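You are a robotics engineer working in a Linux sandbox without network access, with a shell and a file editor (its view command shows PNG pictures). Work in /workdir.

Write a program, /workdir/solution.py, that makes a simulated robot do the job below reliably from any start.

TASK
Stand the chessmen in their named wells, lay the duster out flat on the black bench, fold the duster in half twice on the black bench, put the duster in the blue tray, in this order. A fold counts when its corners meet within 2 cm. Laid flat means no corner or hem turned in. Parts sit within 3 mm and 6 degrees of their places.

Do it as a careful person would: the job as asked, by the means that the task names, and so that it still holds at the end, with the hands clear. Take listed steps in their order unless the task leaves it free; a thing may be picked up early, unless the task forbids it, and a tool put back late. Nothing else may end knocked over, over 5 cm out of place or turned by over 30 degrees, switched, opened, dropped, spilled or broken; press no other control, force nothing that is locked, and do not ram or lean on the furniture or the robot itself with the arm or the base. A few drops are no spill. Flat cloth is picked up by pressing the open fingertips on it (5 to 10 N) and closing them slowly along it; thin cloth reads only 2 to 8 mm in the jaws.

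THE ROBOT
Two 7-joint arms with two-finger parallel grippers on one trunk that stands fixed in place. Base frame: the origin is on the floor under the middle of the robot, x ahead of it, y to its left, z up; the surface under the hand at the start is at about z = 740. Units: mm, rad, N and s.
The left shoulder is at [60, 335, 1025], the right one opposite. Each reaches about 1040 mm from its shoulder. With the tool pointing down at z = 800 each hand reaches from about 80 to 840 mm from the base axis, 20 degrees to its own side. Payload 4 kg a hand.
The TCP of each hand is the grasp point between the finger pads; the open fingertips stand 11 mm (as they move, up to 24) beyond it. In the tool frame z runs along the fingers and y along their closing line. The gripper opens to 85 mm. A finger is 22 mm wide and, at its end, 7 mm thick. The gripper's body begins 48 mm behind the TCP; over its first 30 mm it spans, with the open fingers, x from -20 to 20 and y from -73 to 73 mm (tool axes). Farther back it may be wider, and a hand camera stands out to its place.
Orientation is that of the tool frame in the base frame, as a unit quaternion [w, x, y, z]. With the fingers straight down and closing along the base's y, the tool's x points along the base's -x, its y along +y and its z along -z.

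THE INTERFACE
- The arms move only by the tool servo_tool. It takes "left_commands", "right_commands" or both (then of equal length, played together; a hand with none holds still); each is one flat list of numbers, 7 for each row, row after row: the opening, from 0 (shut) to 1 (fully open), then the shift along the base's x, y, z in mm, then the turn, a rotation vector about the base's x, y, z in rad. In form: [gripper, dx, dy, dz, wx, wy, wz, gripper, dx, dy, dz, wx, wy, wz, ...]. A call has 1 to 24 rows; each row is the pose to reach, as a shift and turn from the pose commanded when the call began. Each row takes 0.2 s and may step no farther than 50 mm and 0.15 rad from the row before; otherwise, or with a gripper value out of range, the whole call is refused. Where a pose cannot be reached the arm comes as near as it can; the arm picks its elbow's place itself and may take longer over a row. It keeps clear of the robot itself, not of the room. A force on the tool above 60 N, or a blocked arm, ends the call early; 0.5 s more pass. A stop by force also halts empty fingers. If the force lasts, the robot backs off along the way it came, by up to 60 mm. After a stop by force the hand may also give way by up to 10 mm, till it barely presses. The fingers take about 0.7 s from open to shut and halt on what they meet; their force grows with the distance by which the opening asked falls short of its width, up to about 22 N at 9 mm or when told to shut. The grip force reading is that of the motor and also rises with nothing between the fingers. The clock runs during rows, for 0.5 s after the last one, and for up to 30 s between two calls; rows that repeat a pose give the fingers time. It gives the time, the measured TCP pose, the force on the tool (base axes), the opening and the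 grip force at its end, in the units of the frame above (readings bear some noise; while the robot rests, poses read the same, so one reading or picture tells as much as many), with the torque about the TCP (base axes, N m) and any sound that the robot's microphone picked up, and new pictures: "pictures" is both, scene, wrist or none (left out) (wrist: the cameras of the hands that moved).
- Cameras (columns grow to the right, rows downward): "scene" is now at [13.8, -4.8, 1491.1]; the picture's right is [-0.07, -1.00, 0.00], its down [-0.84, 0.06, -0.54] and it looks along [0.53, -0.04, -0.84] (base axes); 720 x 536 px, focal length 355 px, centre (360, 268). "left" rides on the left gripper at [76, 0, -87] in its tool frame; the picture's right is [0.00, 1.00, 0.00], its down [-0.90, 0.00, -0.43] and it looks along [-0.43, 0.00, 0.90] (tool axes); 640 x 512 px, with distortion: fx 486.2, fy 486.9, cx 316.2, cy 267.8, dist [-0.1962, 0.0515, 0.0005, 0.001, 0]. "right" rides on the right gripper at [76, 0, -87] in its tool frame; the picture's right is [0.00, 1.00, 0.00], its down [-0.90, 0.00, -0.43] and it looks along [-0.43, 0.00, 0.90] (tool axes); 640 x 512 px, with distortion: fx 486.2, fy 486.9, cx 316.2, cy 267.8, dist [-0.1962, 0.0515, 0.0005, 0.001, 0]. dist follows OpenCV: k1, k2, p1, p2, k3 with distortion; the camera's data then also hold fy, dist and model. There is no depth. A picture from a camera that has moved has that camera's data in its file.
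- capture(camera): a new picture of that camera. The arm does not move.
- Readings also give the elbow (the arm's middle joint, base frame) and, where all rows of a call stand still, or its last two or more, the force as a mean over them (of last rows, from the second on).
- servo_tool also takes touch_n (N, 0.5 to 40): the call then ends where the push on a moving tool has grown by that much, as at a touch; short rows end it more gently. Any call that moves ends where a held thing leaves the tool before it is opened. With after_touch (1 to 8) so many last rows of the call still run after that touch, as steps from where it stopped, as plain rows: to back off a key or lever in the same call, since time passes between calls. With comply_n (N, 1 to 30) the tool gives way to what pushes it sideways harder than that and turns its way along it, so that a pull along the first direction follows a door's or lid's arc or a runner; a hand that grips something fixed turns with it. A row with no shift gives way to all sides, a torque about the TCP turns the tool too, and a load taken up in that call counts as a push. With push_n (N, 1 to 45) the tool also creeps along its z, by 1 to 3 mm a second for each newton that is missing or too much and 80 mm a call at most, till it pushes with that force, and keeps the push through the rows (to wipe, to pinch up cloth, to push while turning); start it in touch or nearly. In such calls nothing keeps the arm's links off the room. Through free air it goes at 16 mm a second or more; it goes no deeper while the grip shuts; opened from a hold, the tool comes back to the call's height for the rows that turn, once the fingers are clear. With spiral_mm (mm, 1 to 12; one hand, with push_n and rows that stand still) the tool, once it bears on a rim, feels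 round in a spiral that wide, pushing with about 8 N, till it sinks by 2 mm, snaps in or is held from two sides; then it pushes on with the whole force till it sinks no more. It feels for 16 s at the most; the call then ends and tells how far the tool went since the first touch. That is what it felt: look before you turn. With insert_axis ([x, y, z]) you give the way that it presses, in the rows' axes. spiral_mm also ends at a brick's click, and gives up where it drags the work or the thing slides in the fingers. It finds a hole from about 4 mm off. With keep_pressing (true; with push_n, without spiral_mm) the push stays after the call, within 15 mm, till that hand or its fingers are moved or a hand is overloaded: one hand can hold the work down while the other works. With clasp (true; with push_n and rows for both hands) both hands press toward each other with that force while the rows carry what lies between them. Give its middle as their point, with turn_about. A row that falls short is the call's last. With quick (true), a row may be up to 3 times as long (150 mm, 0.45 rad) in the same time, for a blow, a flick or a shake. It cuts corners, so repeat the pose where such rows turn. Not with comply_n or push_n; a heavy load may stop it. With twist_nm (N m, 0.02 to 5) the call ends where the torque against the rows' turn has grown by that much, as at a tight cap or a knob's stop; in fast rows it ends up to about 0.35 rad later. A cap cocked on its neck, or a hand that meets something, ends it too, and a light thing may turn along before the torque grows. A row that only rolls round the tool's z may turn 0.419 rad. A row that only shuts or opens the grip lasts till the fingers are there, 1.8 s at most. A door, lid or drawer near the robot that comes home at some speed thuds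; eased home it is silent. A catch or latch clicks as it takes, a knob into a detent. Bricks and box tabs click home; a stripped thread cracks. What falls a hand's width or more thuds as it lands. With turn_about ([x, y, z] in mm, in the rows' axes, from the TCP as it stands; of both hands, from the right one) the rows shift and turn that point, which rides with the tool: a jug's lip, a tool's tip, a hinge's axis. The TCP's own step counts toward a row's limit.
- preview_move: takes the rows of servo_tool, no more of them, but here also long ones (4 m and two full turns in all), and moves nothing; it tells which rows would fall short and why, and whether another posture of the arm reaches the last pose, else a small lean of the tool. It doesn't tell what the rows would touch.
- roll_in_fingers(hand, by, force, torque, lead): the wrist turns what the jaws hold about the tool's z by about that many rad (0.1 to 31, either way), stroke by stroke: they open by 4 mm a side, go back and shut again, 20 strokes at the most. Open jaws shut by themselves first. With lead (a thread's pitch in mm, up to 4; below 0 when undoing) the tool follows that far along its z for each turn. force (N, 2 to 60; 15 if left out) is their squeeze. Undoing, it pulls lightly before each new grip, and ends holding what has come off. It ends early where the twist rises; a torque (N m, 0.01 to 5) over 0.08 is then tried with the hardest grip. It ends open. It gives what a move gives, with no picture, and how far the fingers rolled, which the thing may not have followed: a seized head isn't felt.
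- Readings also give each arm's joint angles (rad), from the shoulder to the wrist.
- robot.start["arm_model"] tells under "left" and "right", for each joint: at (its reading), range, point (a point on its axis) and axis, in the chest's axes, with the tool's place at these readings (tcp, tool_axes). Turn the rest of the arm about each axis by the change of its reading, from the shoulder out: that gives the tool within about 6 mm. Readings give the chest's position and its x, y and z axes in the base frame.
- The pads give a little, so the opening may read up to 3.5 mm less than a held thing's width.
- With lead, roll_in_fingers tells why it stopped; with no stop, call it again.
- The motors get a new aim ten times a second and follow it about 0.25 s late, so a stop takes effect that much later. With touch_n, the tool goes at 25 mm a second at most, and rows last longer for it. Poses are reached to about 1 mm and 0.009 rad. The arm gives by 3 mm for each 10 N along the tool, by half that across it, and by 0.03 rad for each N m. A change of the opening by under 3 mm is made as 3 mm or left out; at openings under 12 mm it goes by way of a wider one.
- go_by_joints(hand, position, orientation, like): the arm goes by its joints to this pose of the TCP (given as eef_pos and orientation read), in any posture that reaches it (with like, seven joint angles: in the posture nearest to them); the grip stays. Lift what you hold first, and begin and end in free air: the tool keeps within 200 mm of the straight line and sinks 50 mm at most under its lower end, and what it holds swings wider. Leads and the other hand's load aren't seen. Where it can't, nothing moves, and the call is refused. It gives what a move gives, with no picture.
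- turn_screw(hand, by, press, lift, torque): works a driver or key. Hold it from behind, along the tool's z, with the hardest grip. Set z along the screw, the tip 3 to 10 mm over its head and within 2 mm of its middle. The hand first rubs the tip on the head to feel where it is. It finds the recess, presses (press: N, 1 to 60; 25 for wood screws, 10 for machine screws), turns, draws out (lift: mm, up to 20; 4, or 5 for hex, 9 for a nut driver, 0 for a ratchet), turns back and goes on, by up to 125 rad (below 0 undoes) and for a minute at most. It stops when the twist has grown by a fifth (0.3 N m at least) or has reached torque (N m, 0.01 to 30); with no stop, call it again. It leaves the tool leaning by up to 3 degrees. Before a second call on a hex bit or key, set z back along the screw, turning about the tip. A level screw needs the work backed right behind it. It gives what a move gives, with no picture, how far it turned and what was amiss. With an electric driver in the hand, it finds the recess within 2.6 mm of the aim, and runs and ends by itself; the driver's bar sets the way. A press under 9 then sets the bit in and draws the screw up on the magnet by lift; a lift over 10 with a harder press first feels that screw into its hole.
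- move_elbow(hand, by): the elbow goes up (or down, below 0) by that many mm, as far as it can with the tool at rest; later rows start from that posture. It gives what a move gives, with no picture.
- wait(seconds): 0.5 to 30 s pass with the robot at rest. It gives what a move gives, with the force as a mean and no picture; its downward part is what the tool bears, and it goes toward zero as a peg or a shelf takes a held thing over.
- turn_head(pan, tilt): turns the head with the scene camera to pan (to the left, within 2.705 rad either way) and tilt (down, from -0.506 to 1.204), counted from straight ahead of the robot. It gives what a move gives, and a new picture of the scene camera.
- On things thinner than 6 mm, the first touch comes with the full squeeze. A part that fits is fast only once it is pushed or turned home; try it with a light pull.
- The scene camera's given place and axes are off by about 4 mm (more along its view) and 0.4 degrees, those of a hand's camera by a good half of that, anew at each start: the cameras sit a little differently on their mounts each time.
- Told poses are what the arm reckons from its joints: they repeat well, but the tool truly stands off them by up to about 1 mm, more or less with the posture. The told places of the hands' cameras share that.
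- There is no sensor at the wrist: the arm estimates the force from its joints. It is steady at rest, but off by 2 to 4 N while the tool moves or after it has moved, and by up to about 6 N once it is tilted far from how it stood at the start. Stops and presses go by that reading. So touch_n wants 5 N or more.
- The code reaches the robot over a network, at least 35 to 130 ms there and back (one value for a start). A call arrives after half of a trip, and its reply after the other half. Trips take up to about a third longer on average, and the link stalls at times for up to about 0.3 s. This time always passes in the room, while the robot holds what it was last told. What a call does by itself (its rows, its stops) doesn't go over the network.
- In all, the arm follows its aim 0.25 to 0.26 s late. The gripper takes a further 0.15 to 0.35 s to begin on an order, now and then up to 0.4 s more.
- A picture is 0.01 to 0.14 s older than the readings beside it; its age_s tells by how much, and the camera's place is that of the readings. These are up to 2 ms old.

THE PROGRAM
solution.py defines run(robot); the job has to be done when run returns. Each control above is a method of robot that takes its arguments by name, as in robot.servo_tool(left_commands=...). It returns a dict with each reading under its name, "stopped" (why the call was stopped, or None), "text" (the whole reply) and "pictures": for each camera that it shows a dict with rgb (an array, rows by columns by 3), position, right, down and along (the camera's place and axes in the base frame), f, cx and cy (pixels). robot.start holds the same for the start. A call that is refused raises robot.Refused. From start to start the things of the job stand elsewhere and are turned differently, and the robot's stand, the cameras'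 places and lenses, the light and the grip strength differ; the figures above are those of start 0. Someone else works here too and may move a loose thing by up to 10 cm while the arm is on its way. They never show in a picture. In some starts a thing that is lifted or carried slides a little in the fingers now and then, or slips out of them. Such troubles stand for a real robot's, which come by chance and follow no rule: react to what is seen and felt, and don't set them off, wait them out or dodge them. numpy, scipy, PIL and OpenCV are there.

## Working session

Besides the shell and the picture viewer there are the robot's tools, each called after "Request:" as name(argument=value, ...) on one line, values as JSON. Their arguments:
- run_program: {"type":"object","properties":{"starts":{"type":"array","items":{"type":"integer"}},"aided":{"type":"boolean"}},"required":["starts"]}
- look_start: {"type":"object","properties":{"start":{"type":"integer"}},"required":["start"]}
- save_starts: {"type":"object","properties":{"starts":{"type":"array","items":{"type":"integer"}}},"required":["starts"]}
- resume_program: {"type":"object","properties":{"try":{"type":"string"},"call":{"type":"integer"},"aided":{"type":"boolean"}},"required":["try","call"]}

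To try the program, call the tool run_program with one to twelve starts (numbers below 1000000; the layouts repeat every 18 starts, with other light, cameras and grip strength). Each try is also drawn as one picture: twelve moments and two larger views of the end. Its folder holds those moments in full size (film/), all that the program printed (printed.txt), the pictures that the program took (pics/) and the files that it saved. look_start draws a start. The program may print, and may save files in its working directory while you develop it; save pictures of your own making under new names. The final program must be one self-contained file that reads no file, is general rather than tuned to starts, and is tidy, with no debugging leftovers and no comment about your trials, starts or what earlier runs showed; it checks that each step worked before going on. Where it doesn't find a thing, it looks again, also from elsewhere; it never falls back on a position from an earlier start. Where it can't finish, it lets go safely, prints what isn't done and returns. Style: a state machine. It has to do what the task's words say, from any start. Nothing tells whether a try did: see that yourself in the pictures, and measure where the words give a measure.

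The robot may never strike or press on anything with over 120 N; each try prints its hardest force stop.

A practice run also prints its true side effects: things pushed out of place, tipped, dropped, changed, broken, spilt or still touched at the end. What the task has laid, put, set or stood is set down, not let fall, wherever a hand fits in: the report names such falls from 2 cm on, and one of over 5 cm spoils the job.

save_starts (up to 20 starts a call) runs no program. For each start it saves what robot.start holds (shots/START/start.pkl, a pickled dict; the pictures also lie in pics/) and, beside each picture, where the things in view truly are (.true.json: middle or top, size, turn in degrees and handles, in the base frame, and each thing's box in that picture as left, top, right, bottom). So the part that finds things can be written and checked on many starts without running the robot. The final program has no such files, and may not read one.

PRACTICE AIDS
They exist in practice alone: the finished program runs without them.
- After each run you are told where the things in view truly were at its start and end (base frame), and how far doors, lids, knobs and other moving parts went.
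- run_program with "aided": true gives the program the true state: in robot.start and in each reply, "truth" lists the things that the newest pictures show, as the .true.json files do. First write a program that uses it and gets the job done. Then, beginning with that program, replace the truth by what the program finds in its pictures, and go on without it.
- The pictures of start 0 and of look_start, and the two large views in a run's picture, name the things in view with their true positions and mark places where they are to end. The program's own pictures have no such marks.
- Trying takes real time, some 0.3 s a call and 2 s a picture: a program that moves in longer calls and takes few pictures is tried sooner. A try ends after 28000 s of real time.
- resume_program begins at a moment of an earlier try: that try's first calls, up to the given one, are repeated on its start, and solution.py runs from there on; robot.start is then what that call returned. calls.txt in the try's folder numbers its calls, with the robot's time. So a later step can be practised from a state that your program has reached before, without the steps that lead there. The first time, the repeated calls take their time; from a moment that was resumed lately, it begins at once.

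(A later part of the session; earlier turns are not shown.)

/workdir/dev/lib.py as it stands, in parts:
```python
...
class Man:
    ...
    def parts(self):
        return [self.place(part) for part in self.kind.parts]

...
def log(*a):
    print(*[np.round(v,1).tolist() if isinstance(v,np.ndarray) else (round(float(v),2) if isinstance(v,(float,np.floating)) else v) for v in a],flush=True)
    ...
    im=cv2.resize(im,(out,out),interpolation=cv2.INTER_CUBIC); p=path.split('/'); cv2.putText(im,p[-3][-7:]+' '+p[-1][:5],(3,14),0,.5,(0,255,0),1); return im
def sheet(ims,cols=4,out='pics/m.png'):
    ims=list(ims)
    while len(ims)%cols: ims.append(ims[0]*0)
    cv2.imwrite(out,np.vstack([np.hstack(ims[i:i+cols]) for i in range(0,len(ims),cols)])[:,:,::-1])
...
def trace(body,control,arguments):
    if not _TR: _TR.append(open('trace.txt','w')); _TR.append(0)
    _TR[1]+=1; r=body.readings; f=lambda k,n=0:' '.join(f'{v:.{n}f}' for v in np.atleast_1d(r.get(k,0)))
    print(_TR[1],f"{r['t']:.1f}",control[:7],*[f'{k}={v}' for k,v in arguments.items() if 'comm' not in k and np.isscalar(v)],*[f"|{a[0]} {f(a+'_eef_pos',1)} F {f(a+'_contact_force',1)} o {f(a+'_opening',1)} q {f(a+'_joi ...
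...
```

Request:
run_program(starts=[0,2,4,6,9,10,14,15], aided=true)

```text
start 0: the program ran to its end; ended at 632 s after 310 calls; force stops 0; side effects: none; picture: runs/031_start0/film.png
truly, at the start (base frame, mm): cream show stand middle [578.0, 133.0, 752.0], turned -101.0 degrees; red bishop middle [254.0, 95.0, 771.0], turned 151.0 degrees; red queen middle [478.0, 412.0, 779.0], turned -168.0 degrees; red king middle [399.0, 151.0, 786.0], turned -99.0 degrees; red bishop middle [278.0, 225.0, 771.0], turned 125.0 degrees; red rook middle [261.0, 289.0, 766.0], turned 33.0 degrees; red knight middle [399.0, 244.0, 769.0], turned 15.0 degrees; red knight middle [331.0, 353.0, 769.0], turned 3.0 degrees; red rook middle [292.0, 162.0, 766.0], turned -24.0 degrees; duster middle [494.0, -67.0, 764.0], its own corners [[536.0, -87.0, 740.0], [518.0, -163.0, 741.0], [410.0, -84.0, 743.0], [529.0, 5.0, 741.0]], 20% lying open; black bench top [610.0, -70.0, 740.0], turned -90.0 degrees; tray top [440.0, -430.0, 744.0], turned -90.0 degrees
truly, at the end (base frame, mm): cream show stand middle [579.0, 133.0, 752.0], turned -101.0 degrees; red bishop middle [254.0, 95.0, 771.0], turned 151.0 degrees; red queen middle [478.0, 412.0, 779.0], turned -168.0 degrees; red king middle [399.0, 151.0, 786.0], turned -99.0 degrees; red bishop middle [278.0, 225.0, 771.0], turned 125.0 degrees; red rook middle [261.0, 289.0, 766.0], turned 33.0 degrees; red knight middle [399.0, 244.0, 769.0], turned 15.0 degrees; red knight middle [331.0, 353.0, 769.0], turned 3.0 degrees; red rook middle [292.0, 162.0, 766.0], turned -24.0 degrees; duster middle [506.0, -138.0, 743.0], its own corners [[617.0, -312.0, 745.0], [347.0, -249.0, 741.0], [399.0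, 37.0, 749.0], [576.0, -50.0, 743.0]], 85% lying open; black bench top [610.0, -70.0, 740.0], turned -90.0 degrees; tray top [440.0, -430.0, 744.0], turned -90.0 degrees; blue tray middle [440.0, -430.0, 751.0], turned -90.0 degrees
0.20 [c-0] 0.30 [c-0] 0.40 [ch-217] 0.83 [cc+233] 0.79 [cc-216] 0.90 [cc-219] 0.93 [cc+228] 0.91 [cc-250] 0.85 1048

start 2: the program ran to its end; ended at 686 s after 346 calls; force stops 0; side effects: none; picture: runs/031_start2/film.png
truly, at the start (base frame, mm): cream show stand middle [536.0, 348.0, 752.0], turned -153.0 degrees; red bishop middle [384.0, 375.0, 771.0], turned -88.0 degrees; red queen middle [285.0, 439.0, 779.0], turned -148.0 degrees; red king middle [308.0, 561.0, 786.0], turned -20.0 degrees; red bishop middle [270.0, 332.0, 771.0], turned 26.0 degrees; red rook middle [381.0, 543.0, 766.0], turned 86.0 degrees; red knight middle [494.0, 529.0, 769.0], turned -169.0 degrees; red knight middle [326.0, 343.0, 769.0], turned 58.0 degrees; red rook middle [386.0, 286.0, 766.0], turned -3.0 degrees; duster middle [566.0, 137.0, 760.0], its own corners [[603.0, 106.0, 741.0], [564.0, 43.0, 741.0], [525.0, 126.0, 773.0], [602.0, 208.0, 741.0]], 22% lying open; tray top [440.0, -280.0, 744.0], turned -90.0 degrees; leaflet middle [841.0, 344.0, 873.0], turned -87.0 degrees; blue tray middle [440.0, -280.0, 751.0], turned -90.0 degrees
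truly, at the end (base frame, mm): cream show stand middle [536.0, 348.0, 752.0], turned -153.0 degrees; red queen middle [285.0, 439.0, 779.0], turned -148.0 degrees; red bishop middle [270.0, 332.0, 771.0], turned 26.0 degrees; red knight middle [326.0, 343.0, 769.0], turned 58.0 degrees; red rook middle [386.0, 286.0, 766.0], turned -3.0 degrees; duster middle [446.0, 28.0, 743.0], its own corners [[556.0, -130.0, 751.0], [588.0, 148.0, 757.0], [320.0, 188.0, 741.0], [355.0, -73.0, 741.0]], 87% lying open; black bench top [610.0, 80.0, 740.0], turned -90.0 degrees; tray top [440.0, -280.0, 744.0], turned -90.0 degrees; blue tray middle [440.0, -280.0, 751.0], turned -90.0 degrees
0.22 [cc-281] 0.47 [cc+211] 0.89 [cc-226] 0.88 [cc+237] 0.88 [cc-231] 0.90 [cc+225] 0.85 [cc-231] 0.88 [cc+232] 0.87 1111

start 4: the program ran to its end; ended at 559 s after 275 calls; force stops 0; side effects: none; picture: runs/031_start4/film.png
truly, at the start (base frame, mm): cream show stand middle [535.0, 202.0, 752.0], turned -177.0 degrees; red bishop middle [250.0, 284.0, 771.0], turned 117.0 degrees; red queen middle [307.0, 286.0, 779.0], turned 48.0 degrees; red king middle [329.0, 574.0, 786.0], turned 127.0 degrees; red bishop middle [506.0, 364.0, 771.0], turned -146.0 degrees; red rook middle [487.0, 435.0, 766.0], turned -99.0 degrees; red knight middle [276.0, 189.0, 769.0], turned 129.0 degrees; red knight middle [354.0, 371.0, 769.0], turned 151.0 degrees; red rook middle [406.0, 438.0, 766.0], turned -169.0 degrees; duster middle [468.0, 36.0, 764.0], its own corners [[527.0, 19.0, 741.0], [520.0, -66.0, 741.0], [404.0, 53.0, 775.0], [442.0, 134.0, 773.0]], 20% lying open; black bench top [610.0, 30.0, 740.0], turned -90.0 degrees; tray top [440.0, -330.0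, 744.0], turned -90.0 degrees; blue tray middle [440.0, -330.0, 751.0], turned -90.0 degrees
truly, at the end (base frame, mm): cream show stand middle [535.0, 202.0, 752.0], turned -177.0 degrees; red bishop middle [250.0, 284.0, 771.0], turned 117.0 degrees; red queen middle [307.0, 286.0, 779.0], turned 48.0 degrees; red king middle [329.0, 574.0, 786.0], turned 127.0 degrees; red bishop middle [506.0, 364.0, 771.0], turned -146.0 degrees; red rook middle [487.0, 435.0, 766.0], turned -99.0 degrees; red knight middle [276.0, 189.0, 769.0], turned 129.0 degrees; red knight middle [354.0, 371.0, 769.0], turned 151.0 degrees; red rook middle [406.0, 438.0, 766.0], turned -169.0 degrees; duster middle [351.0, -139.0, 756.0], its own corners [[355.0, -194.0, 741.0], [424.0, -120.0, 741.0], [402.0, -161.0, 768.0], [335.0, -85.0, 741.0]], 20% lying open; black bench top [610.0, 30.0, 740.0], turned -90.0 degrees; tray top [440.0, -330.0, 744.0], turned -90.0 degrees; blue tray middle [440.0, -330.0, 751.0], turned -90.0 degrees
0.20 [c-0] 0.36 [ERRc-] 0.28 [c-0] 0.41 [cc-217] 0.66 [ERRhc+] 0.51 [ch-260] 0.61 [ch+203] 0.83 [ERRcc-] 0.20 886

start 6: the program ran to its end; ended at 612 s after 300 calls; force stops 0; side effects: none; picture: runs/031_start6/film.png
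truly, at the start (base frame, mm): cream show stand middle [560.0, 172.0, 752.0], turned 115.0 degrees; red bishop middle [257.0, 188.0, 771.0], turned 44.0 degrees; red queen middle [363.0, 167.0, 779.0], turned 93.0 degrees; red king middle [336.0, 313.0, 786.0], turned 35.0 degrees; red bishop middle [569.0, 348.0, 771.0], turned 135.0 degrees; red rook middle [309.0, 187.0, 766.0], turned -81.0 degrees; red knight middle [268.0, 401.0, 769.0], turned -132.0 degrees; red knight middle [338.0, 413.0, 769.0], turned 145.0 degrees; red rook middle [329.0, 238.0, 766.0], turned 69.0 degrees; duster middle [456.0, -26.0, 761.0], its own corners [[508.0, -32.0, 745.0], [493.0, -114.0, 747.0], [409.0, -62.0, 741.0], [438.0, 87.0, 741.0]], 22% lying open; black bench top [610.0, -70.0, 740.0], turned -90.0 degrees; tray top [440.0, -430.0, 744.0], turned -90.0 degrees; leaflet middle [862.0, 139.0, 873.0], turned -95.0 degrees
truly, at the end (base frame, mm): cream show stand middle [560.0, 172.0, 752.0], turned 115.0 degrees; red bishop middle [257.0, 188.0, 771.0], turned 44.0 degrees; red queen middle [363.0, 167.0, 779.0], turned 93.0 degrees; red king middle [336.0, 313.0, 786.0], turned 35.0 degrees; red bishop middle [569.0, 348.0, 771.0], turned 135.0 degrees; red rook middle [309.0, 187.0, 766.0], turned -81.0 degrees; red knight middle [268.0, 401.0, 769.0], turned -132.0 degrees; red knight middle [338.0, 413.0, 769.0], turned 145.0 degrees; red rook middle [329.0, 238.0, 766.0], turned 69.0 degrees; duster middle [488.0, -129.0, 743.0], its own corners [[617.0, -284.0, 752.0], [625.0, -6.0, 741.0], [369.0, -4.0, 741.0], [341.0, -250.0, 759.0]], 84% lying open; black bench top [610.0, -70.0, 740.0], turned -90.0 degrees; tray top [440.0, -430.0, 744.0], turned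 -90.0 degrees; blue tray middle [440.0, -430.0, 751.0], turned -90.0 degrees
0.22 [c-0] 0.46 [cc+167] 0.79 [cc-207] 0.83 [cc-220] 0.83 [cc-220] 0.86 [cc-224] 0.84 [cc-231] 0.89 [ERRcc-] 0.84 966

start 9: the program ran to its end; ended at 551 s after 297 calls; force stops 0; side effects: none; picture: runs/031_start9/film.png
truly, at the start (base frame, mm): cream show stand middle [606.0, 384.0, 752.0], turned 102.0 degrees; red bishop middle [561.0, 210.0, 771.0], turned 140.0 degrees; red queen middle [504.0, 190.0, 779.0], turned -166.0 degrees; red king middle [443.0, 491.0, 786.0], turned -154.0 degrees; red bishop middle [480.0, 419.0, 771.0], turned -158.0 degrees; red rook middle [338.0, 318.0, 766.0], turned 92.0 degrees; red knight middle [382.0, 205.0, 769.0], turned 85.0 degrees; red knight middle [294.0, 192.0, 769.0], turned 20.0 degrees; red rook middle [323.0, 542.0, 766.0], turned 6.0 degrees; duster middle [589.0, 49.0, 760.0], its own corners [[657.0, 11.0, 741.0], [589.0, -54.0, 741.0], [529.0, 66.0, 741.0], [620.0, 142.0, 741.0]], 22% lying open; black bench top [660.0, 30.0, 740.0], turned -90.0 degrees; tray top [490.0, -330.0, 744.0], turned -90.0 degrees; blue tray middle [490.0, -330.0, 751.0], turned -90.0 degrees; leaflet middle [886.0, 236.0, 873.0], turned -82.0 degrees
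truly, at the end (base frame, mm): cream show stand middle [606.0, 384.0, 752.0], turned 102.0 degrees; red bishop middle [561.0, 210.0, 771.0], turned 140.0 degrees; red queen middle [504.0, 190.0, 779.0], turned -166.0 degrees; red king middle [443.0, 491.0, 786.0], turned -154.0 degrees; red bishop middle [480.0, 419.0, 771.0], turned -158.0 degrees; red rook middle [338.0, 318.0, 766.0], turned 92.0 degrees; red knight middle [382.0, 205.0, 769.0], turned 85.0 degrees; red knight middle [294.0, 192.0, 769.0], turned 20.0 degrees; red rook middle [323.0, 542.0, 766.0], turned 6.0 degrees; duster middle [498.0, -2.0, 743.0], its own corners [[622.0, 150.0, 742.0], [360.0, 108.0, 764.0], [371.0, -98.0, 741.0], [605.0, -114.0, 741.0]], 85% lying open; black bench top [660.0, 30.0, 740.0], turned -90.0 degrees; tray top [490.0, -330.0, 744.0], turned -90.0 degrees; blue tray middle [490.0, -330.0, 751.0], turned -90.0 degrees; leaflet middle [886.0, 236.0, 873.0], turned -82.0 degrees
0.22 [cc-238] 0.48 [cc+236] 0.84 [cc+205] 0.86 [ERRcc+] 0.48 [hc-155] 0.65 [cc-168] 0.71 [ch+205] 0.80 [cc-219] 0.85 844

start 10: the program ran to its end; ended at 664 s after 329 calls; force stops 0; side effects: none; picture: runs/031_start10/film.png
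truly, at the start (base frame, mm): cream show stand middle [645.0, 318.0, 752.0], turned 180.0 degrees; red bishop middle [412.0, 392.0, 771.0], turned 2.0 degrees; red queen middle [506.0, 383.0, 779.0], turned 70.0 degrees; red king middle [460.0, 197.0, 786.0], turned 65.0 degrees; red bishop middle [368.0, 519.0, 771.0], turned 100.0 degrees; red rook middle [705.0, 491.0, 766.0], turned 147.0 degrees; red knight middle [600.0, 443.0, 769.0], turned -2.0 degrees; red knight middle [356.0, 406.0, 769.0], turned 142.0 degrees; red rook middle [438.0, 316.0, 766.0], turned -98.0 degrees; duster middle [616.0, 141.0, 761.0], its own corners [[672.0, 88.0, 743.0], [597.0, 54.0, 741.0], [575.0, 158.0, 761.0], [673.0, 214.0, 741.0]], 20% lying open; black bench top [710.0, 30.0, 740.0], turned -90.0 degrees; tray top [540.0, -330.0, 744.0], turned -90.0 degrees; blue tray middle [540.0, -330.0, 751.0], turned -90.0 degrees
truly, at the end (base frame, mm): cream show stand middle [645.0, 318.0, 752.0], turned 180.0 degrees; red bishop middle [412.0, 392.0, 771.0], turned 2.0 degrees; red queen middle [506.0, 383.0, 779.0], turned 70.0 degrees; red king middle [460.0, 197.0, 786.0], turned 65.0 degrees; red bishop middle [368.0, 519.0, 771.0], turned 100.0 degrees; red rook middle [705.0, 491.0, 766.0], turned 147.0 degrees; red knight middle [600.0, 443.0, 769.0], turned -2.0 degrees; red knight middle [356.0, 406.0, 769.0], turned 142.0 degrees; red rook middle [438.0, 316.0, 766.0], turned -98.0 degrees; duster middle [501.0, -7.0, 743.0], its own corners [[616.0, 161.0, 750.0], [660.0, -125.0, 741.0], [380.0, -167.0, 745.0], [359.0, 93.0, 741.0]], 89% lying open; black bench top [710.0, 30.0, 740.0], turned -90.0 degrees; tray top [540.0, -330.0, 744.0], turned -90.0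 degrees; blue tray middle [540.0, -330.0, 751.0], turned -90.0 degrees
0.20 [c-0] 0.42 [ch-192] 0.61 [cc+198] 0.79 [ch-160] 0.93 [cc+220] 0.87 [cc-236] 0.93 [cc-241] 0.93 [cc+235] 0.89 1155

start 14: the program ran to its end; ended at 648 s after 322 calls; force stops 0; side effects: none; picture: runs/031_start14/film.png
truly, at the start (base frame, mm): cream show stand middle [528.0, 270.0, 752.0], turned -31.0 degrees; red bishop middle [300.0, 388.0, 771.0], turned 55.0 degrees; red queen middle [305.0, 319.0, 779.0], turned -173.0 degrees; red king middle [559.0, 412.0, 786.0], turned -13.0 degrees; red bishop middle [287.0, 447.0, 771.0], turned 32.0 degrees; red rook middle [441.0, 477.0, 766.0], turned -168.0 degrees; red knight middle [285.0, 503.0, 769.0], turned 13.0 degrees; red knight middle [344.0, 243.0, 769.0], turned -154.0 degrees; red rook middle [248.0, 255.0, 766.0], turned 75.0 degrees; duster middle [458.0, 90.0, 760.0], its own corners [[526.0, 83.0, 742.0], [517.0, -7.0, 741.0], [399.0, 114.0, 742.0], [497.0, 204.0, 741.0]], 27% lying open; black bench top [610.0, 30.0, 740.0], turned -90.0 degrees; tray top [440.0, -330.0, 744.0], turned -90.0 degrees; blue tray middle [440.0, -330.0, 751.0], turned -90.0 degrees; leaflet middle [811.0, 221.0, 873.0], turned -94.0 degrees
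truly, at the end (base frame, mm): cream show stand middle [528.0, 270.0, 752.0], turned -31.0 degrees; red bishop middle [300.0, 388.0, 771.0], turned 55.0 degrees; red queen middle [305.0, 319.0, 779.0], turned -173.0 degrees; red king middle [559.0, 412.0, 786.0], turned -13.0 degrees; red bishop middle [287.0, 447.0, 771.0], turned 32.0 degrees; red rook middle [441.0, 477.0, 766.0], turned -168.0 degrees; red knight middle [285.0, 503.0, 769.0], turned 13.0 degrees; red knight middle [344.0, 243.0, 769.0], turned -154.0 degrees; red rook middle [248.0, 255.0, 766.0], turned 75.0 degrees; duster middle [494.0, -65.0, 745.0], its own corners [[607.0, 85.0, 745.0], [600.0, -108.0, 741.0], [369.0, -80.0, 741.0], [339.0, 15.0, 754.0]], 67% lying open; black bench top [610.0, 30.0, 740.0], turned -90.0 degrees; tray top [440.0, -330.0, 744.0], turned -90.0 degrees; leaflet middle [811.0, 221.0, 873.0], turned -94.0 degrees
0.27 [cc-272] 0.45 [ch+158] 0.66 [ch-188] 0.93 [cc-226] 0.91 [ch+162] 0.79 [cc-224] 0.89 [cc-257] 0.89 [cc-172] 0.67 1144

start 15: the program ran to its end; ended at 589 s after 275 calls; force stops 0; side effects: none; picture: runs/031_start15/film.png
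truly, at the start (base frame, mm): cream show stand middle [574.0, 271.0, 752.0], turned -87.0 degrees; red bishop middle [369.0, 524.0, 771.0], turned -88.0 degrees; red queen middle [305.0, 349.0, 779.0], turned 147.0 degrees; red king middle [453.0, 462.0, 786.0], turned 39.0 degrees; red bishop middle [309.0, 194.0, 771.0], turned -119.0 degrees; red rook middle [440.0, 306.0, 766.0], turned -166.0 degrees; red knight middle [438.0, 382.0, 769.0], turned -5.0 degrees; red knight middle [446.0, 206.0, 769.0], turned -101.0 degrees; red rook middle [348.0, 268.0, 766.0], turned 54.0 degrees; duster middle [510.0, 66.0, 760.0], its own corners [[582.0, 54.0, 746.0], [533.0, -3.0, 741.0], [444.0, 96.0, 762.0], [503.0, 189.0, 751.0]], 22% lying open; black bench top [660.0, 30.0, 740.0], turned -90.0 degrees; tray top [490.0, -330.0, 744.0], turned -90.0 degrees; blue tray middle [490.0, -330.0, 751.0], turned -90.0 degrees
truly, at the end (base frame, mm): cream show stand middle [574.0, 271.0, 752.0], turned -87.0 degrees; red bishop middle [369.0, 524.0, 771.0], turned -88.0 degrees; red queen middle [305.0, 349.0, 779.0], turned 147.0 degrees; red king middle [453.0, 462.0, 786.0], turned 39.0 degrees; red bishop middle [309.0, 194.0, 771.0], turned -119.0 degrees; red rook middle [440.0, 306.0, 766.0], turned -166.0 degrees; red knight middle [438.0, 382.0, 769.0], turned -5.0 degrees; red knight middle [446.0, 206.0, 769.0], turned -101.0 degrees; red rook middle [348.0, 268.0, 766.0], turned 54.0 degrees; duster middle [452.0, -55.0, 743.0], its own corners [[329.0, 108.0, 744.0], [343.0, -141.0, 741.0], [556.0, -219.0, 761.0], [587.0, 43.0, 741.0]], 85% lying open; black bench top [660.0, 30.0, 740.0], turned -90.0 degrees; tray top [490.0, -330.0, 744.0], turned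 -90.0 degrees
0.22 [c-0] 0.34 [ERRcc-] 0.22 [c-0] 0.45 [ch-200] 0.85 [cc-238] 0.84 [ch-179] 0.77 [ch-182] 0.86 [cc+225] 0.85 939
```

```bash
cd /workdir; cat > dev/seq.py <<'EOF'
# seq.py scale rows(0 colour,1 relief,2 both) run[:from-to] ... : one row per run, only scans that were acted on
import sys,glob,cv2,numpy as np,re
sc=float(sys.argv[1]); mode=int(sys.argv[2]); rows=[]
for a in sys.argv[3:]:
    run,_,rng=a.partition(':'); L=open(f'runs/{run}/log.txt').read().split('\n'); ids=[]; notes=[]; last=None
    for l in L:
        m=re.match(r'scan (\d+) area .* true (\S+)',l)
        if m: last=(int(m[1]),m[2])
        if l.startswith('CALL'): ids.append(last); notes.append('#'+l.split()[1])
        if l.startswith(' spread'): notes[-1]+=' '+l.split()[3]
        if l.startswith(' fix'): notes[-1]+=' '+l.split()[1]
        if l.startswith('ERR') and notes: notes[-1]+=' ERR'
    lo,hi=map(int,rng.split('-')) if rng else (0,99); ims=[]
    for k,((i,t),n) in enumerate(zip(ids,notes)):
        if lo<=k<=hi:
            im=cv2.imread(f'runs/{run}/scan{i:02d}.png'); h=im.shape[0]//2; parts=[im[:h][30:-30,30:-30],im[h:][30:-30,30:-30]]
            im=np.vstack(parts) if mode==2 else parts[mode].copy(); im=cv2.resize(im,None,fx=sc,fy=sc,interpolation=cv2.INTER_AREA)
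            cv2.putText(im,f'{run[9:]}/{i} {t} {n}',(2,12),0,.42,(255,255,255),1); ims.append(im)
    rows.append(ims)
n=max(map(len,rows)); out=np.vstack([np.hstack(r+[r[0]*0]*(n-len(r))) for r in rows if r]); cv2.imwrite('pics/m.png',out); print(out.shape)
EOF
python3 dev/seq.py 0.8 0 031_start0:3-8 031_start2:2-7 031_start6:2-7 031_start10:3-8; grep -h ERR runs/031_*/log.txt
```

```text
(1216, 1824, 3)
ERR the left hand did not arrive: stopped in row 3 (left hand): the held thing left the tool; the commanded pose is now the measured one
ERR the left hand did not arrive: stopped in row 19 (left hand): the held thing left the tool; the commanded pose is now the measured one
ERR the left hand did not arrive: stopped in row 3 (right hand): the held thing left the tool; the commanded pose is now the measured one
ERR the duster slipped from the fingers
ERR the duster could not be pinched
ERR the left hand did not arrive: stopped in row 4 (left hand): the held thing left the tool; the commanded pose is now the measured one
```

View /workdir/pics/m.png

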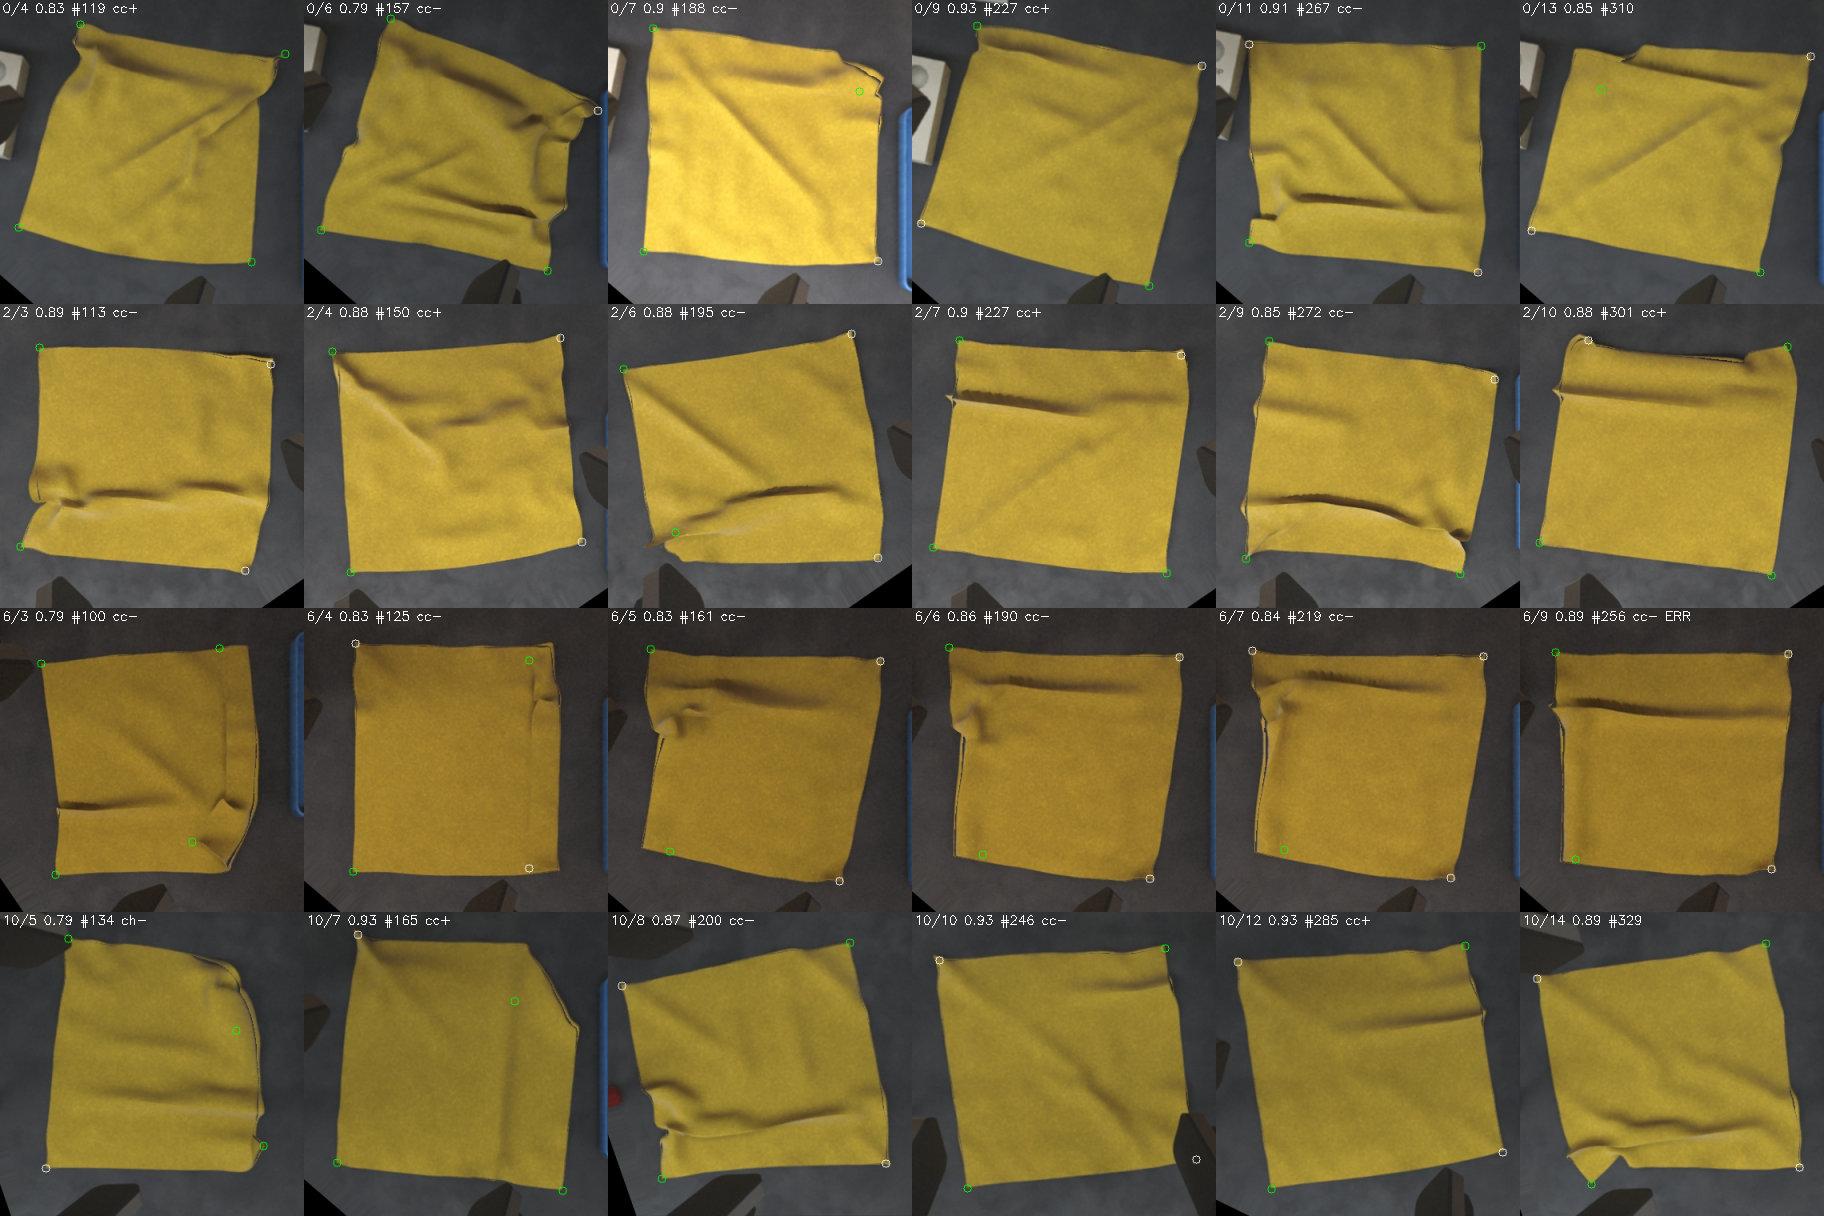

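```bash
cd /workdir && for s in 4 9 15; do echo == $s; grep -B3 -h "left the tool" runs/031_start$s/trace.txt | sed -e 's/ q [-0-9. ]*//g' | cut -c1-190; done; grep -h -E "pinched" runs/031_*/log.txt | awk '{print $(NF-1), $NF}' | sort | uniq -c | sort -k2,2n -k3,3n | awk '{printf "%s:%s x%s  ",$2,$3,$1}'; echo; grep -h stretched runs/031_*/log.txt | awk '{printf "%d/%.1f/%s/%s  ",$2,$3,$4,$5}'
```

```text
== 4
71 143.3 servo_t push_n=7.0 |l 471.9 -111.7 764.0 F 0.4 2.3 6.6 o 38.8|r 449.4 -519.8 999.6 F -1.2 -0.9 0.4 o 85.3
72 147.1 servo_t push_n=7.0 |l 472.8 -112.2 765.6 F -0.2 1.0 7.1 o 1.4|r 449.4 -519.8 999.6 F -1.3 -0.3 0.3 o 85.3
73 148.4 servo_t |l 471.4 -110.2 790.8 F 0.5 0.8 -2.0 o 1.4|r 449.5 -519.8 999.5 F -1.5 -0.2 0.3 o 85.3
74 152.6 servo_t |l 397.0 -67.9 1183.5 F 1.0 1.0 -0.7 o 0.0|r 449.5 -519.9 999.5 F -1.1 -0.9 0.5 o 85.3stopped in row 19 (left hand): the held thing left the tool; the comma
--
149 307.8 servo_t push_n=7.0 |l 425.5 12.7 763.8 F -0.4 2.0 6.4 o 39.1|r 404.7 -142.9 763.5 F -2.4 -1.9 6.8 o 40.8
150 315.3 servo_t push_n=7.0 |l 424.6 6.7 765.8 F -1.3 -6.4 6.3 o 4.1|r 405.9 -137.5 765.6 F -0.8 4.4 7.1 o 5.1
151 316.7 servo_t |l 424.1 9.5 790.8 F -1.1 -3.3 -0.2 o 2.7|r 404.9 -138.8 792.4 F -1.0 4.0 -0.1 o 4.1
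152 317.9 servo_t |l 426.0 14.3 874.6 F -0.3 1.1 -0.7 o 2.0|r 404.1 -143.8 874.9 F -0.9 -1.1 0.0 o 0.0stopped in row 3 (right hand): the held thing left the tool; the comma
--
214 435.6 servo_t |l 451.1 39.6 766.7 F 0.4 2.5 -0.2 o 47.6|r 480.3 -159.5 790.9 F -0.8 -0.5 -0.9 o 1.7
215 437.7 servo_t push_n=7.0 |l 451.7 40.0 762.7 F -0.5 3.4 7.5 o 47.6|r 480.2 -159.5 791.0 F -0.6 -0.4 -0.9 o 1.7
216 441.3 servo_t push_n=7.0 |l 451.9 38.3 765.4 F -0.6 1.2 6.8 o 0.0|r 480.8 -159.8 791.0 F -0.2 0.4 -0.3 o 2.0
217 442.4 servo_t |l 451.6 40.2 786.0 F 0.4 2.1 -0.9 o 0.0|r 481.1 -160.0 791.1 F 0.5 -0.6 -0.4 o 1.7stopped in row 4 (left hand): the held thing left the tool; the comman
--
255 517.4 servo_t push_n=7.0 |l 289.5 55.5 763.8 F 0.9 2.2 5.2 o 40.1|r 468.5 83.4 763.9 F -2.1 -0.4 7.1 o 40.1
256 525.2 servo_t push_n=7.0 |l 289.5 54.2 765.6 F 0.9 0.5 6.8 o 2.0|r 469.7 83.9 765.6 F -1.0 -1.2 7.3 o 2.0
257 526.5 servo_t |l 288.8 55.4 792.5 F 1.9 1.4 -1.4 o 2.0|r 467.6 82.5 791.1 F -1.2 -0.9 0.5 o 2.0
258 531.3 servo_t |l 360.2 45.6 1098.4 F 1.3 1.7 0.0 o 0.0|r 377.7 -131.5 1099.2 F 1.1 -1.3 -0.6 o 2.0stopped in row 20 (left hand): the held thing left the tool; the comma
== 9
147 267.1 servo_t push_n=7.0 |l 361.9 126.6 763.6 F 0.9 1.1 7.0 o 39.2|r 361.7 -87.4 763.6 F -1.2 -0.8 7.3 o 40.0
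148 274.2 servo_t push_n=7.0 |l 362.3 124.3 765.3 F 0.4 -2.9 6.8 o 3.3|r 362.1 -85.2 765.3 F -0.7 4.1 6.1 o 4.1
149 275.5 servo_t |l 362.2 125.2 791.4 F 1.4 -1.9 -2.4 o 3.0|r 361.1 -85.6 791.9 F -0.8 4.8 -1.0 o 3.7
150 276.8 servo_t |l 361.1 128.0 928.2 F -0.1 1.4 -0.5 o 0.0|r 362.1 -90.2 928.8 F 0.2 0.5 -1.1 o 1.5stopped in row 4 (left hand): the held thing left the tool; the comman
--
263 487.0 servo_t |l 328.7 100.7 768.1 F 0.4 1.9 -0.7 o 41.4|r 549.8 99.5 767.4 F -0.1 1.1 0.9 o 40.3
264 489.2 servo_t push_n=7.0 |l 329.4 100.6 763.5 F -0.5 2.7 7.7 o 39.2|r 550.7 100.0 763.3 F -1.4 -0.8 6.6 o 40.7
265 496.3 servo_t push_n=7.0 |l 330.8 100.0 764.9 F 2.1 0.8 7.3 o 3.7|r 549.5 100.8 765.0 F -1.3 0.3 6.5 o 1.1
266 498.0 servo_t |l 329.0 101.4 791.6 F -1.1 0.9 -0.9 o 2.2|r 549.8 99.3 790.8 F 0.0 1.5 -0.2 o 0.0stopped in row 4 (right hand): the held thing left the tool; the comma
== 15
65 133.5 servo_t push_n=7.0 |l 414.7 -34.8 764.7 F 0.1 -1.5 6.9 o 1.3|r 664.9 -35.9 768.6 F -1.2 -0.9 7.4 o 7.1
66 135.4 servo_t |l 412.9 -33.4 791.1 F 1.5 -1.2 -0.9 o 1.3|r 663.9 -36.2 794.4 F 0.4 0.1 1.8 o 3.2
67 140.0 servo_t |l 368.9 74.9 1154.0 F 0.0 -1.0 0.2 o 0.8|r 461.8 -152.4 1153.7 F 1.1 -1.1 2.0 o 3.2
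68 141.1 servo_t |l 371.2 80.7 1154.3 F 0.9 -1.7 0.6 o 0.0|r 412.9 -160.3 1154.0 F 0.9 -1.0 0.7 o 3.2stopped in row 3 (left hand): the held thing left the tool; the comman
be:pinched x1  40:0.0 x25  40:0.4 x1  40:0.8 x4  40:1.1 x2  40:1.2 x9  40:1.3 x1  40:1.4 x1  40:1.5 x5  40:1.6 x4  40:1.7 x2  40:1.9 x7  40:2.0 x24  40:2.1 x14  40:2.2 x2  40:2.3 x3  40:2.4 x4  40:2.5 x1  40:2.7 x1  40:2.8 x2  40:3.0 x1  40:3.2 x1  40:3.3 x1  40:3.7 x2  40:4.1 x1  40:6.8 x1  47:0.0 x6  47:0.4 x1  47:0.8 x1  47:0.9 x1  47:1.2 x3  47:1.5 x1  47:1.6 x4  47:1.7 x1  47:1.9 x4  47:2.0 x11  47:2.1 x2  47:2.4 x2  47:2.5 x2  47:2.9 x1  47:3.1 x1  54:0.0 x1  54:1.9 x3  54:2.0 x3  54:2.1 x1  54:2.4 x1  54:2.9 x1  54:3.2 x1  54:12.7 x1  
218/3.5/2.0/7.2  234/4.7/2.0/2.0  218/4.6/2.0/2.0  222/6.0/2.0/2.0  231/5.9/2.0/2.0  250/3.4/2.0/2.0  194/4.9/2.5/2.1  200/5.4/2.1/2.9  164/7.2/2.1/2.1  222/5.3/2.9/2.1  238/5.1/2.1/12.7  242/4.0/2.5/3.2  236/4.6/2.1/2.1  272/3.2/2.3/2.8  158/3.4/2.8/2.1  190/5.0/2.1/2.1  230/6.6/2.1/2.1  170/11.6/2.8/2.3  224/3.4/2.1/2.1  258/4.0/1.2/2.1  173/4.2/2.1/2.1  200/3.3/2.0/2.0  239/3.5/2.0/2.0  186/9.8/2.4/2.0  182/3.5/2.0/2.4  226/3.9/2.0/2.0  282/3.5/1.6/2.4  212/4.4/1.9/1.9  229/5.9/1.9/2.4  237/3.8/1.9/1.6  232/3.8/1.9/1.6  226/4.4/1.9/1.9  231/3.8/1.6/1.6  232/3.3/2.4/1.9  219/5.0/2.0/2.0  261/3.6/2.0/2.7  206/5.6/2.0/2.7  168/4.2/1.7/1.7  210/5.3/2.3/2.0  223/6.4/2.3/2.0  229/11.9/2.0/2.0  229/8.1/2.0/2.0  233/4.7/2.0/2.0  238/3.3/3.3/1.9  237/3.8/1.5/1.9  207/4.4/1.9/1.9  157/4.8/1.5/2.2  168/3.3/1.5/1.5  208/6.2/1.5/1.9  220/4.6/3.0/1.5  
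```

```bash
cd /workdir && cat > /tmp/t.py <<'EOF'
import glob,re
for f in sorted(glob.glob('runs/031_start*/trace.txt')):
    L=open(f).read().split('\n'); out=[]
    P=lambda l,a:[float(v) for v in re.search(r'\|'+a+r' (\S+) (\S+) (\S+) F (\S+) (\S+) (\S+) o (\S+)',l).groups()]
    for i in range(1,len(L)-3):
        if 'push_n=7' in L[i] and 'push_n=7' in L[i+1]:
            for a in 'lr':
                p0,p1,p2,p3=[P(L[i+k],a) for k in (-1,0,1,2)]
                if p1[2]<775 and p1[6]>30:
                    n=sum(P(L[i],b)[2]<775 for b in 'lr')
                    if p3[6]<1.35: out.append(f"#{i+1}{a}{n} ({p1[0]:.0f},{p1[1]:.0f}) F0 {p0[5]:.1f} z{p1[2]:.1f} F{p1[5]:.1f} o{p1[6]:.0f} > z{p2[2]:.1f} F{p2[5]:.1f} o{p2[6]} > {p3[6]}")
    print(f[5:16],len(out)); print('\n'.join('   '+o for o in out))
EOF
python3 /tmp/t.py
```

```text
031_start0/ 6
   #94l2 (428,-62) F0 1.5 z763.5 F7.1 o40 > z764.8 F6.5 o0.0 > 0.0
   #124r2 (397,-231) F0 0.9 z763.8 F6.9 o39 > z765.5 F6.9 o1.2 > 0.0
   #162r2 (607,-73) F0 0.3 z763.7 F6.4 o40 > z765.3 F7.1 o1.2 > 1.2
   #193l2 (403,-31) F0 1.6 z763.7 F8.1 o39 > z765.3 F6.7 o1.2 > 1.2
   #233l2 (381,-209) F0 2.0 z763.3 F7.5 o40 > z765.0 F7.1 o0.0 > 0.0
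   #272l2 (588,-245) F0 1.8 z765.3 F6.0 o40 > z766.8 F6.7 o1.2 > 1.2
031_start10 9
   #62l2 (404,20) F0 0.0 z764.4 F6.7 o40 > z766.1 F6.7 o1.1 > 1.1
   #102r2 (550,-170) F0 -0.1 z764.3 F6.2 o40 > z766.4 F7.4 o1.1 > 0.8
   #170l2 (449,77) F0 1.6 z763.8 F6.9 o41 > z765.5 F6.5 o1.1 > 1.1
   #176l1 (452,74) F0 0.5 z762.9 F6.7 o48 > z765.4 F5.7 o1.1 > 0.4
   #206r2 (624,-80) F0 1.2 z764.3 F7.5 o39 > z765.6 F7.1 o0.0 > 0.0
   #212r1 (618,-77) F0 0.9 z763.1 F7.2 o48 > z765.9 F6.6 o2.5 > 0.0
   #251r2 (650,-120) F0 0.0 z764.0 F7.1 o41 > z765.6 F6.7 o0.8 > 0.8
   #290l2 (409,74) F0 0.2 z763.9 F7.6 o41 > z765.4 F7.0 o0.0 > 0.0
   #296l1 (416,70) F0 0.4 z762.8 F6.7 o48 > z765.7 F7.0 o1.5 > 0.0
031_start14 5
   #148l2 (372,53) F0 0.1 z763.9 F7.3 o39 > z765.5 F9.6 o0.0 > 0.0
   #211l2 (534,37) F0 1.1 z764.1 F6.0 o40 > z765.9 F6.4 o1.6 > 1.2
   #249l2 (603,74) F0 0.4 z764.2 F6.1 o40 > z765.8 F5.9 o0.0 > 0.0
   #291r2 (558,71) F0 0.5 z764.6 F7.1 o41 > z766.4 F6.1 o0.0 > 0.0
   #297r1 (553,68) F0 0.3 z763.7 F7.1 o48 > z766.3 F7.5 o0.0 > 0.0
031_start15 8
   #64l2 (414,-34) F0 2.1 z763.3 F6.9 o40 > z764.7 F6.9 o1.3 > 1.3
   #89l1 (333,-206) F0 1.1 z763.1 F6.5 o40 > z764.4 F6.3 o0.0 > 0.0
   #142l2 (630,-164) F0 0.0 z764.6 F7.1 o40 > z766.1 F7.4 o0.8 > 0.8
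   #175r2 (409,-135) F0 2.3 z763.6 F6.2 o40 > z765.2 F6.3 o0.0 > 0.0
   #204l2 (418,67) F0 2.4 z763.2 F7.1 o39 > z764.8 F6.6 o1.3 > 0.4
   #204r2 (598,44) F0 2.1 z763.8 F7.0 o41 > z765.4 F7.7 o0.0 > 0.0
   #211l2 (421,62) F0 1.9 z762.0 F8.1 o48 > z764.9 F8.2 o0.8 > 0.8
   #242r2 (434,-142) F0 1.7 z763.7 F7.4 o40 > z765.2 F7.5 o0.0 > 0.0
031_start2/ 14
   #79l2 (565,167) F0 2.0 z763.5 F7.0 o41 > z765.3 F6.6 o1.2 > 1.2
   #118l2 (556,137) F0 -0.1 z763.3 F8.0 o41 > z765.3 F5.8 o1.2 > 1.2
   #118r2 (539,-101) F0 -0.6 z763.0 F6.7 o40 > z764.6 F7.0 o0.0 > 0.0
   #125r2 (535,-98) F0 0.2 z761.7 F7.0 o48 > z764.4 F7.2 o0.0 > 0.0
   #155l2 (373,123) F0 1.9 z763.6 F6.9 o41 > z765.2 F7.0 o0.0 > 0.0
   #161l1 (378,119) F0 0.7 z762.6 F6.7 o47 > z765.1 F7.8 o1.6 > 1.2
   #200l2 (575,-67) F0 1.3 z763.6 F6.8 o40 > z765.0 F7.8 o1.6 > 1.2
   #232l2 (391,163) F0 2.9 z763.5 F7.9 o40 > z765.2 F6.8 o1.2 > 1.2
   #232r2 (364,-74) F0 -0.5 z763.3 F6.1 o40 > z765.0 F6.8 o1.2 > 0.8
   #239r2 (368,-70) F0 -0.5 z762.3 F6.2 o48 > z765.2 F6.6 o0.0 > 0.0
   #277l2 (564,115) F0 0.2 z763.7 F7.0 o40 > z765.2 F6.4 o0.0 > 0.0
   #306l2 (383,170) F0 0.2 z763.6 F7.2 o40 > z765.3 F7.3 o1.2 > 1.2
   #306r2 (354,-68) F0 -0.9 z763.2 F6.4 o40 > z764.6 F7.3 o0.0 > 0.0
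   #313r2 (359,-65) F0 0.0 z762.2 F6.9 o48 > z765.1 F6.3 o1.6 > 1.2
031_start4/ 3
   #94r1 (553,-66) F0 -0.3 z763.9 F6.6 o40 > z765.5 F6.7 o0.0 > 0.0
   #209l2 (447,42) F0 1.3 z763.8 F6.7 o39 > z765.4 F5.9 o0.0 > 0.0
   #215l1 (452,40) F0 -0.2 z762.7 F7.5 o48 > z765.4 F6.8 o0.0 > 0.0
031_start6/ 9
   #63l2 (356,-142) F0 0.7 z763.6 F7.6 o41 > z765.1 F6.3 o0.0 > 0.0
   #130l2 (359,-38) F0 -0.1 z763.2 F6.5 o41 > z765.2 F7.2 o1.7 > 0.0
   #136l1 (363,-42) F0 0.6 z762.4 F6.5 o48 > z765.2 F7.0 o1.2 > 1.2
   #166l2 (599,-26) F0 -1.1 z763.4 F7.3 o40 > z765.1 F8.2 o1.7 > 0.0
   #195l2 (595,-24) F0 0.3 z763.3 F6.7 o40 > z764.8 F8.0 o0.0 > 0.0
   #224l2 (591,-23) F0 0.6 z763.3 F7.2 o40 > z764.8 F6.5 o0.0 > 0.0
   #261l2 (584,-16) F0 0.5 z763.4 F8.1 o40 > z764.9 F7.1 o0.0 > 0.0
   #267l1 (580,-21) F0 1.4 z762.1 F7.4 o48 > z765.0 F7.6 o1.2 > 0.9
   #273l1 (575,-24) F0 0.0 z760.9 F7.1 o55 > z765.5 F7.0 o4.9 > 0.0
031_start9/ 1
   #264r2 (551,100) F0 0.9 z763.3 F6.6 o41 > z765.0 F6.5 o1.1 > 0.0
```

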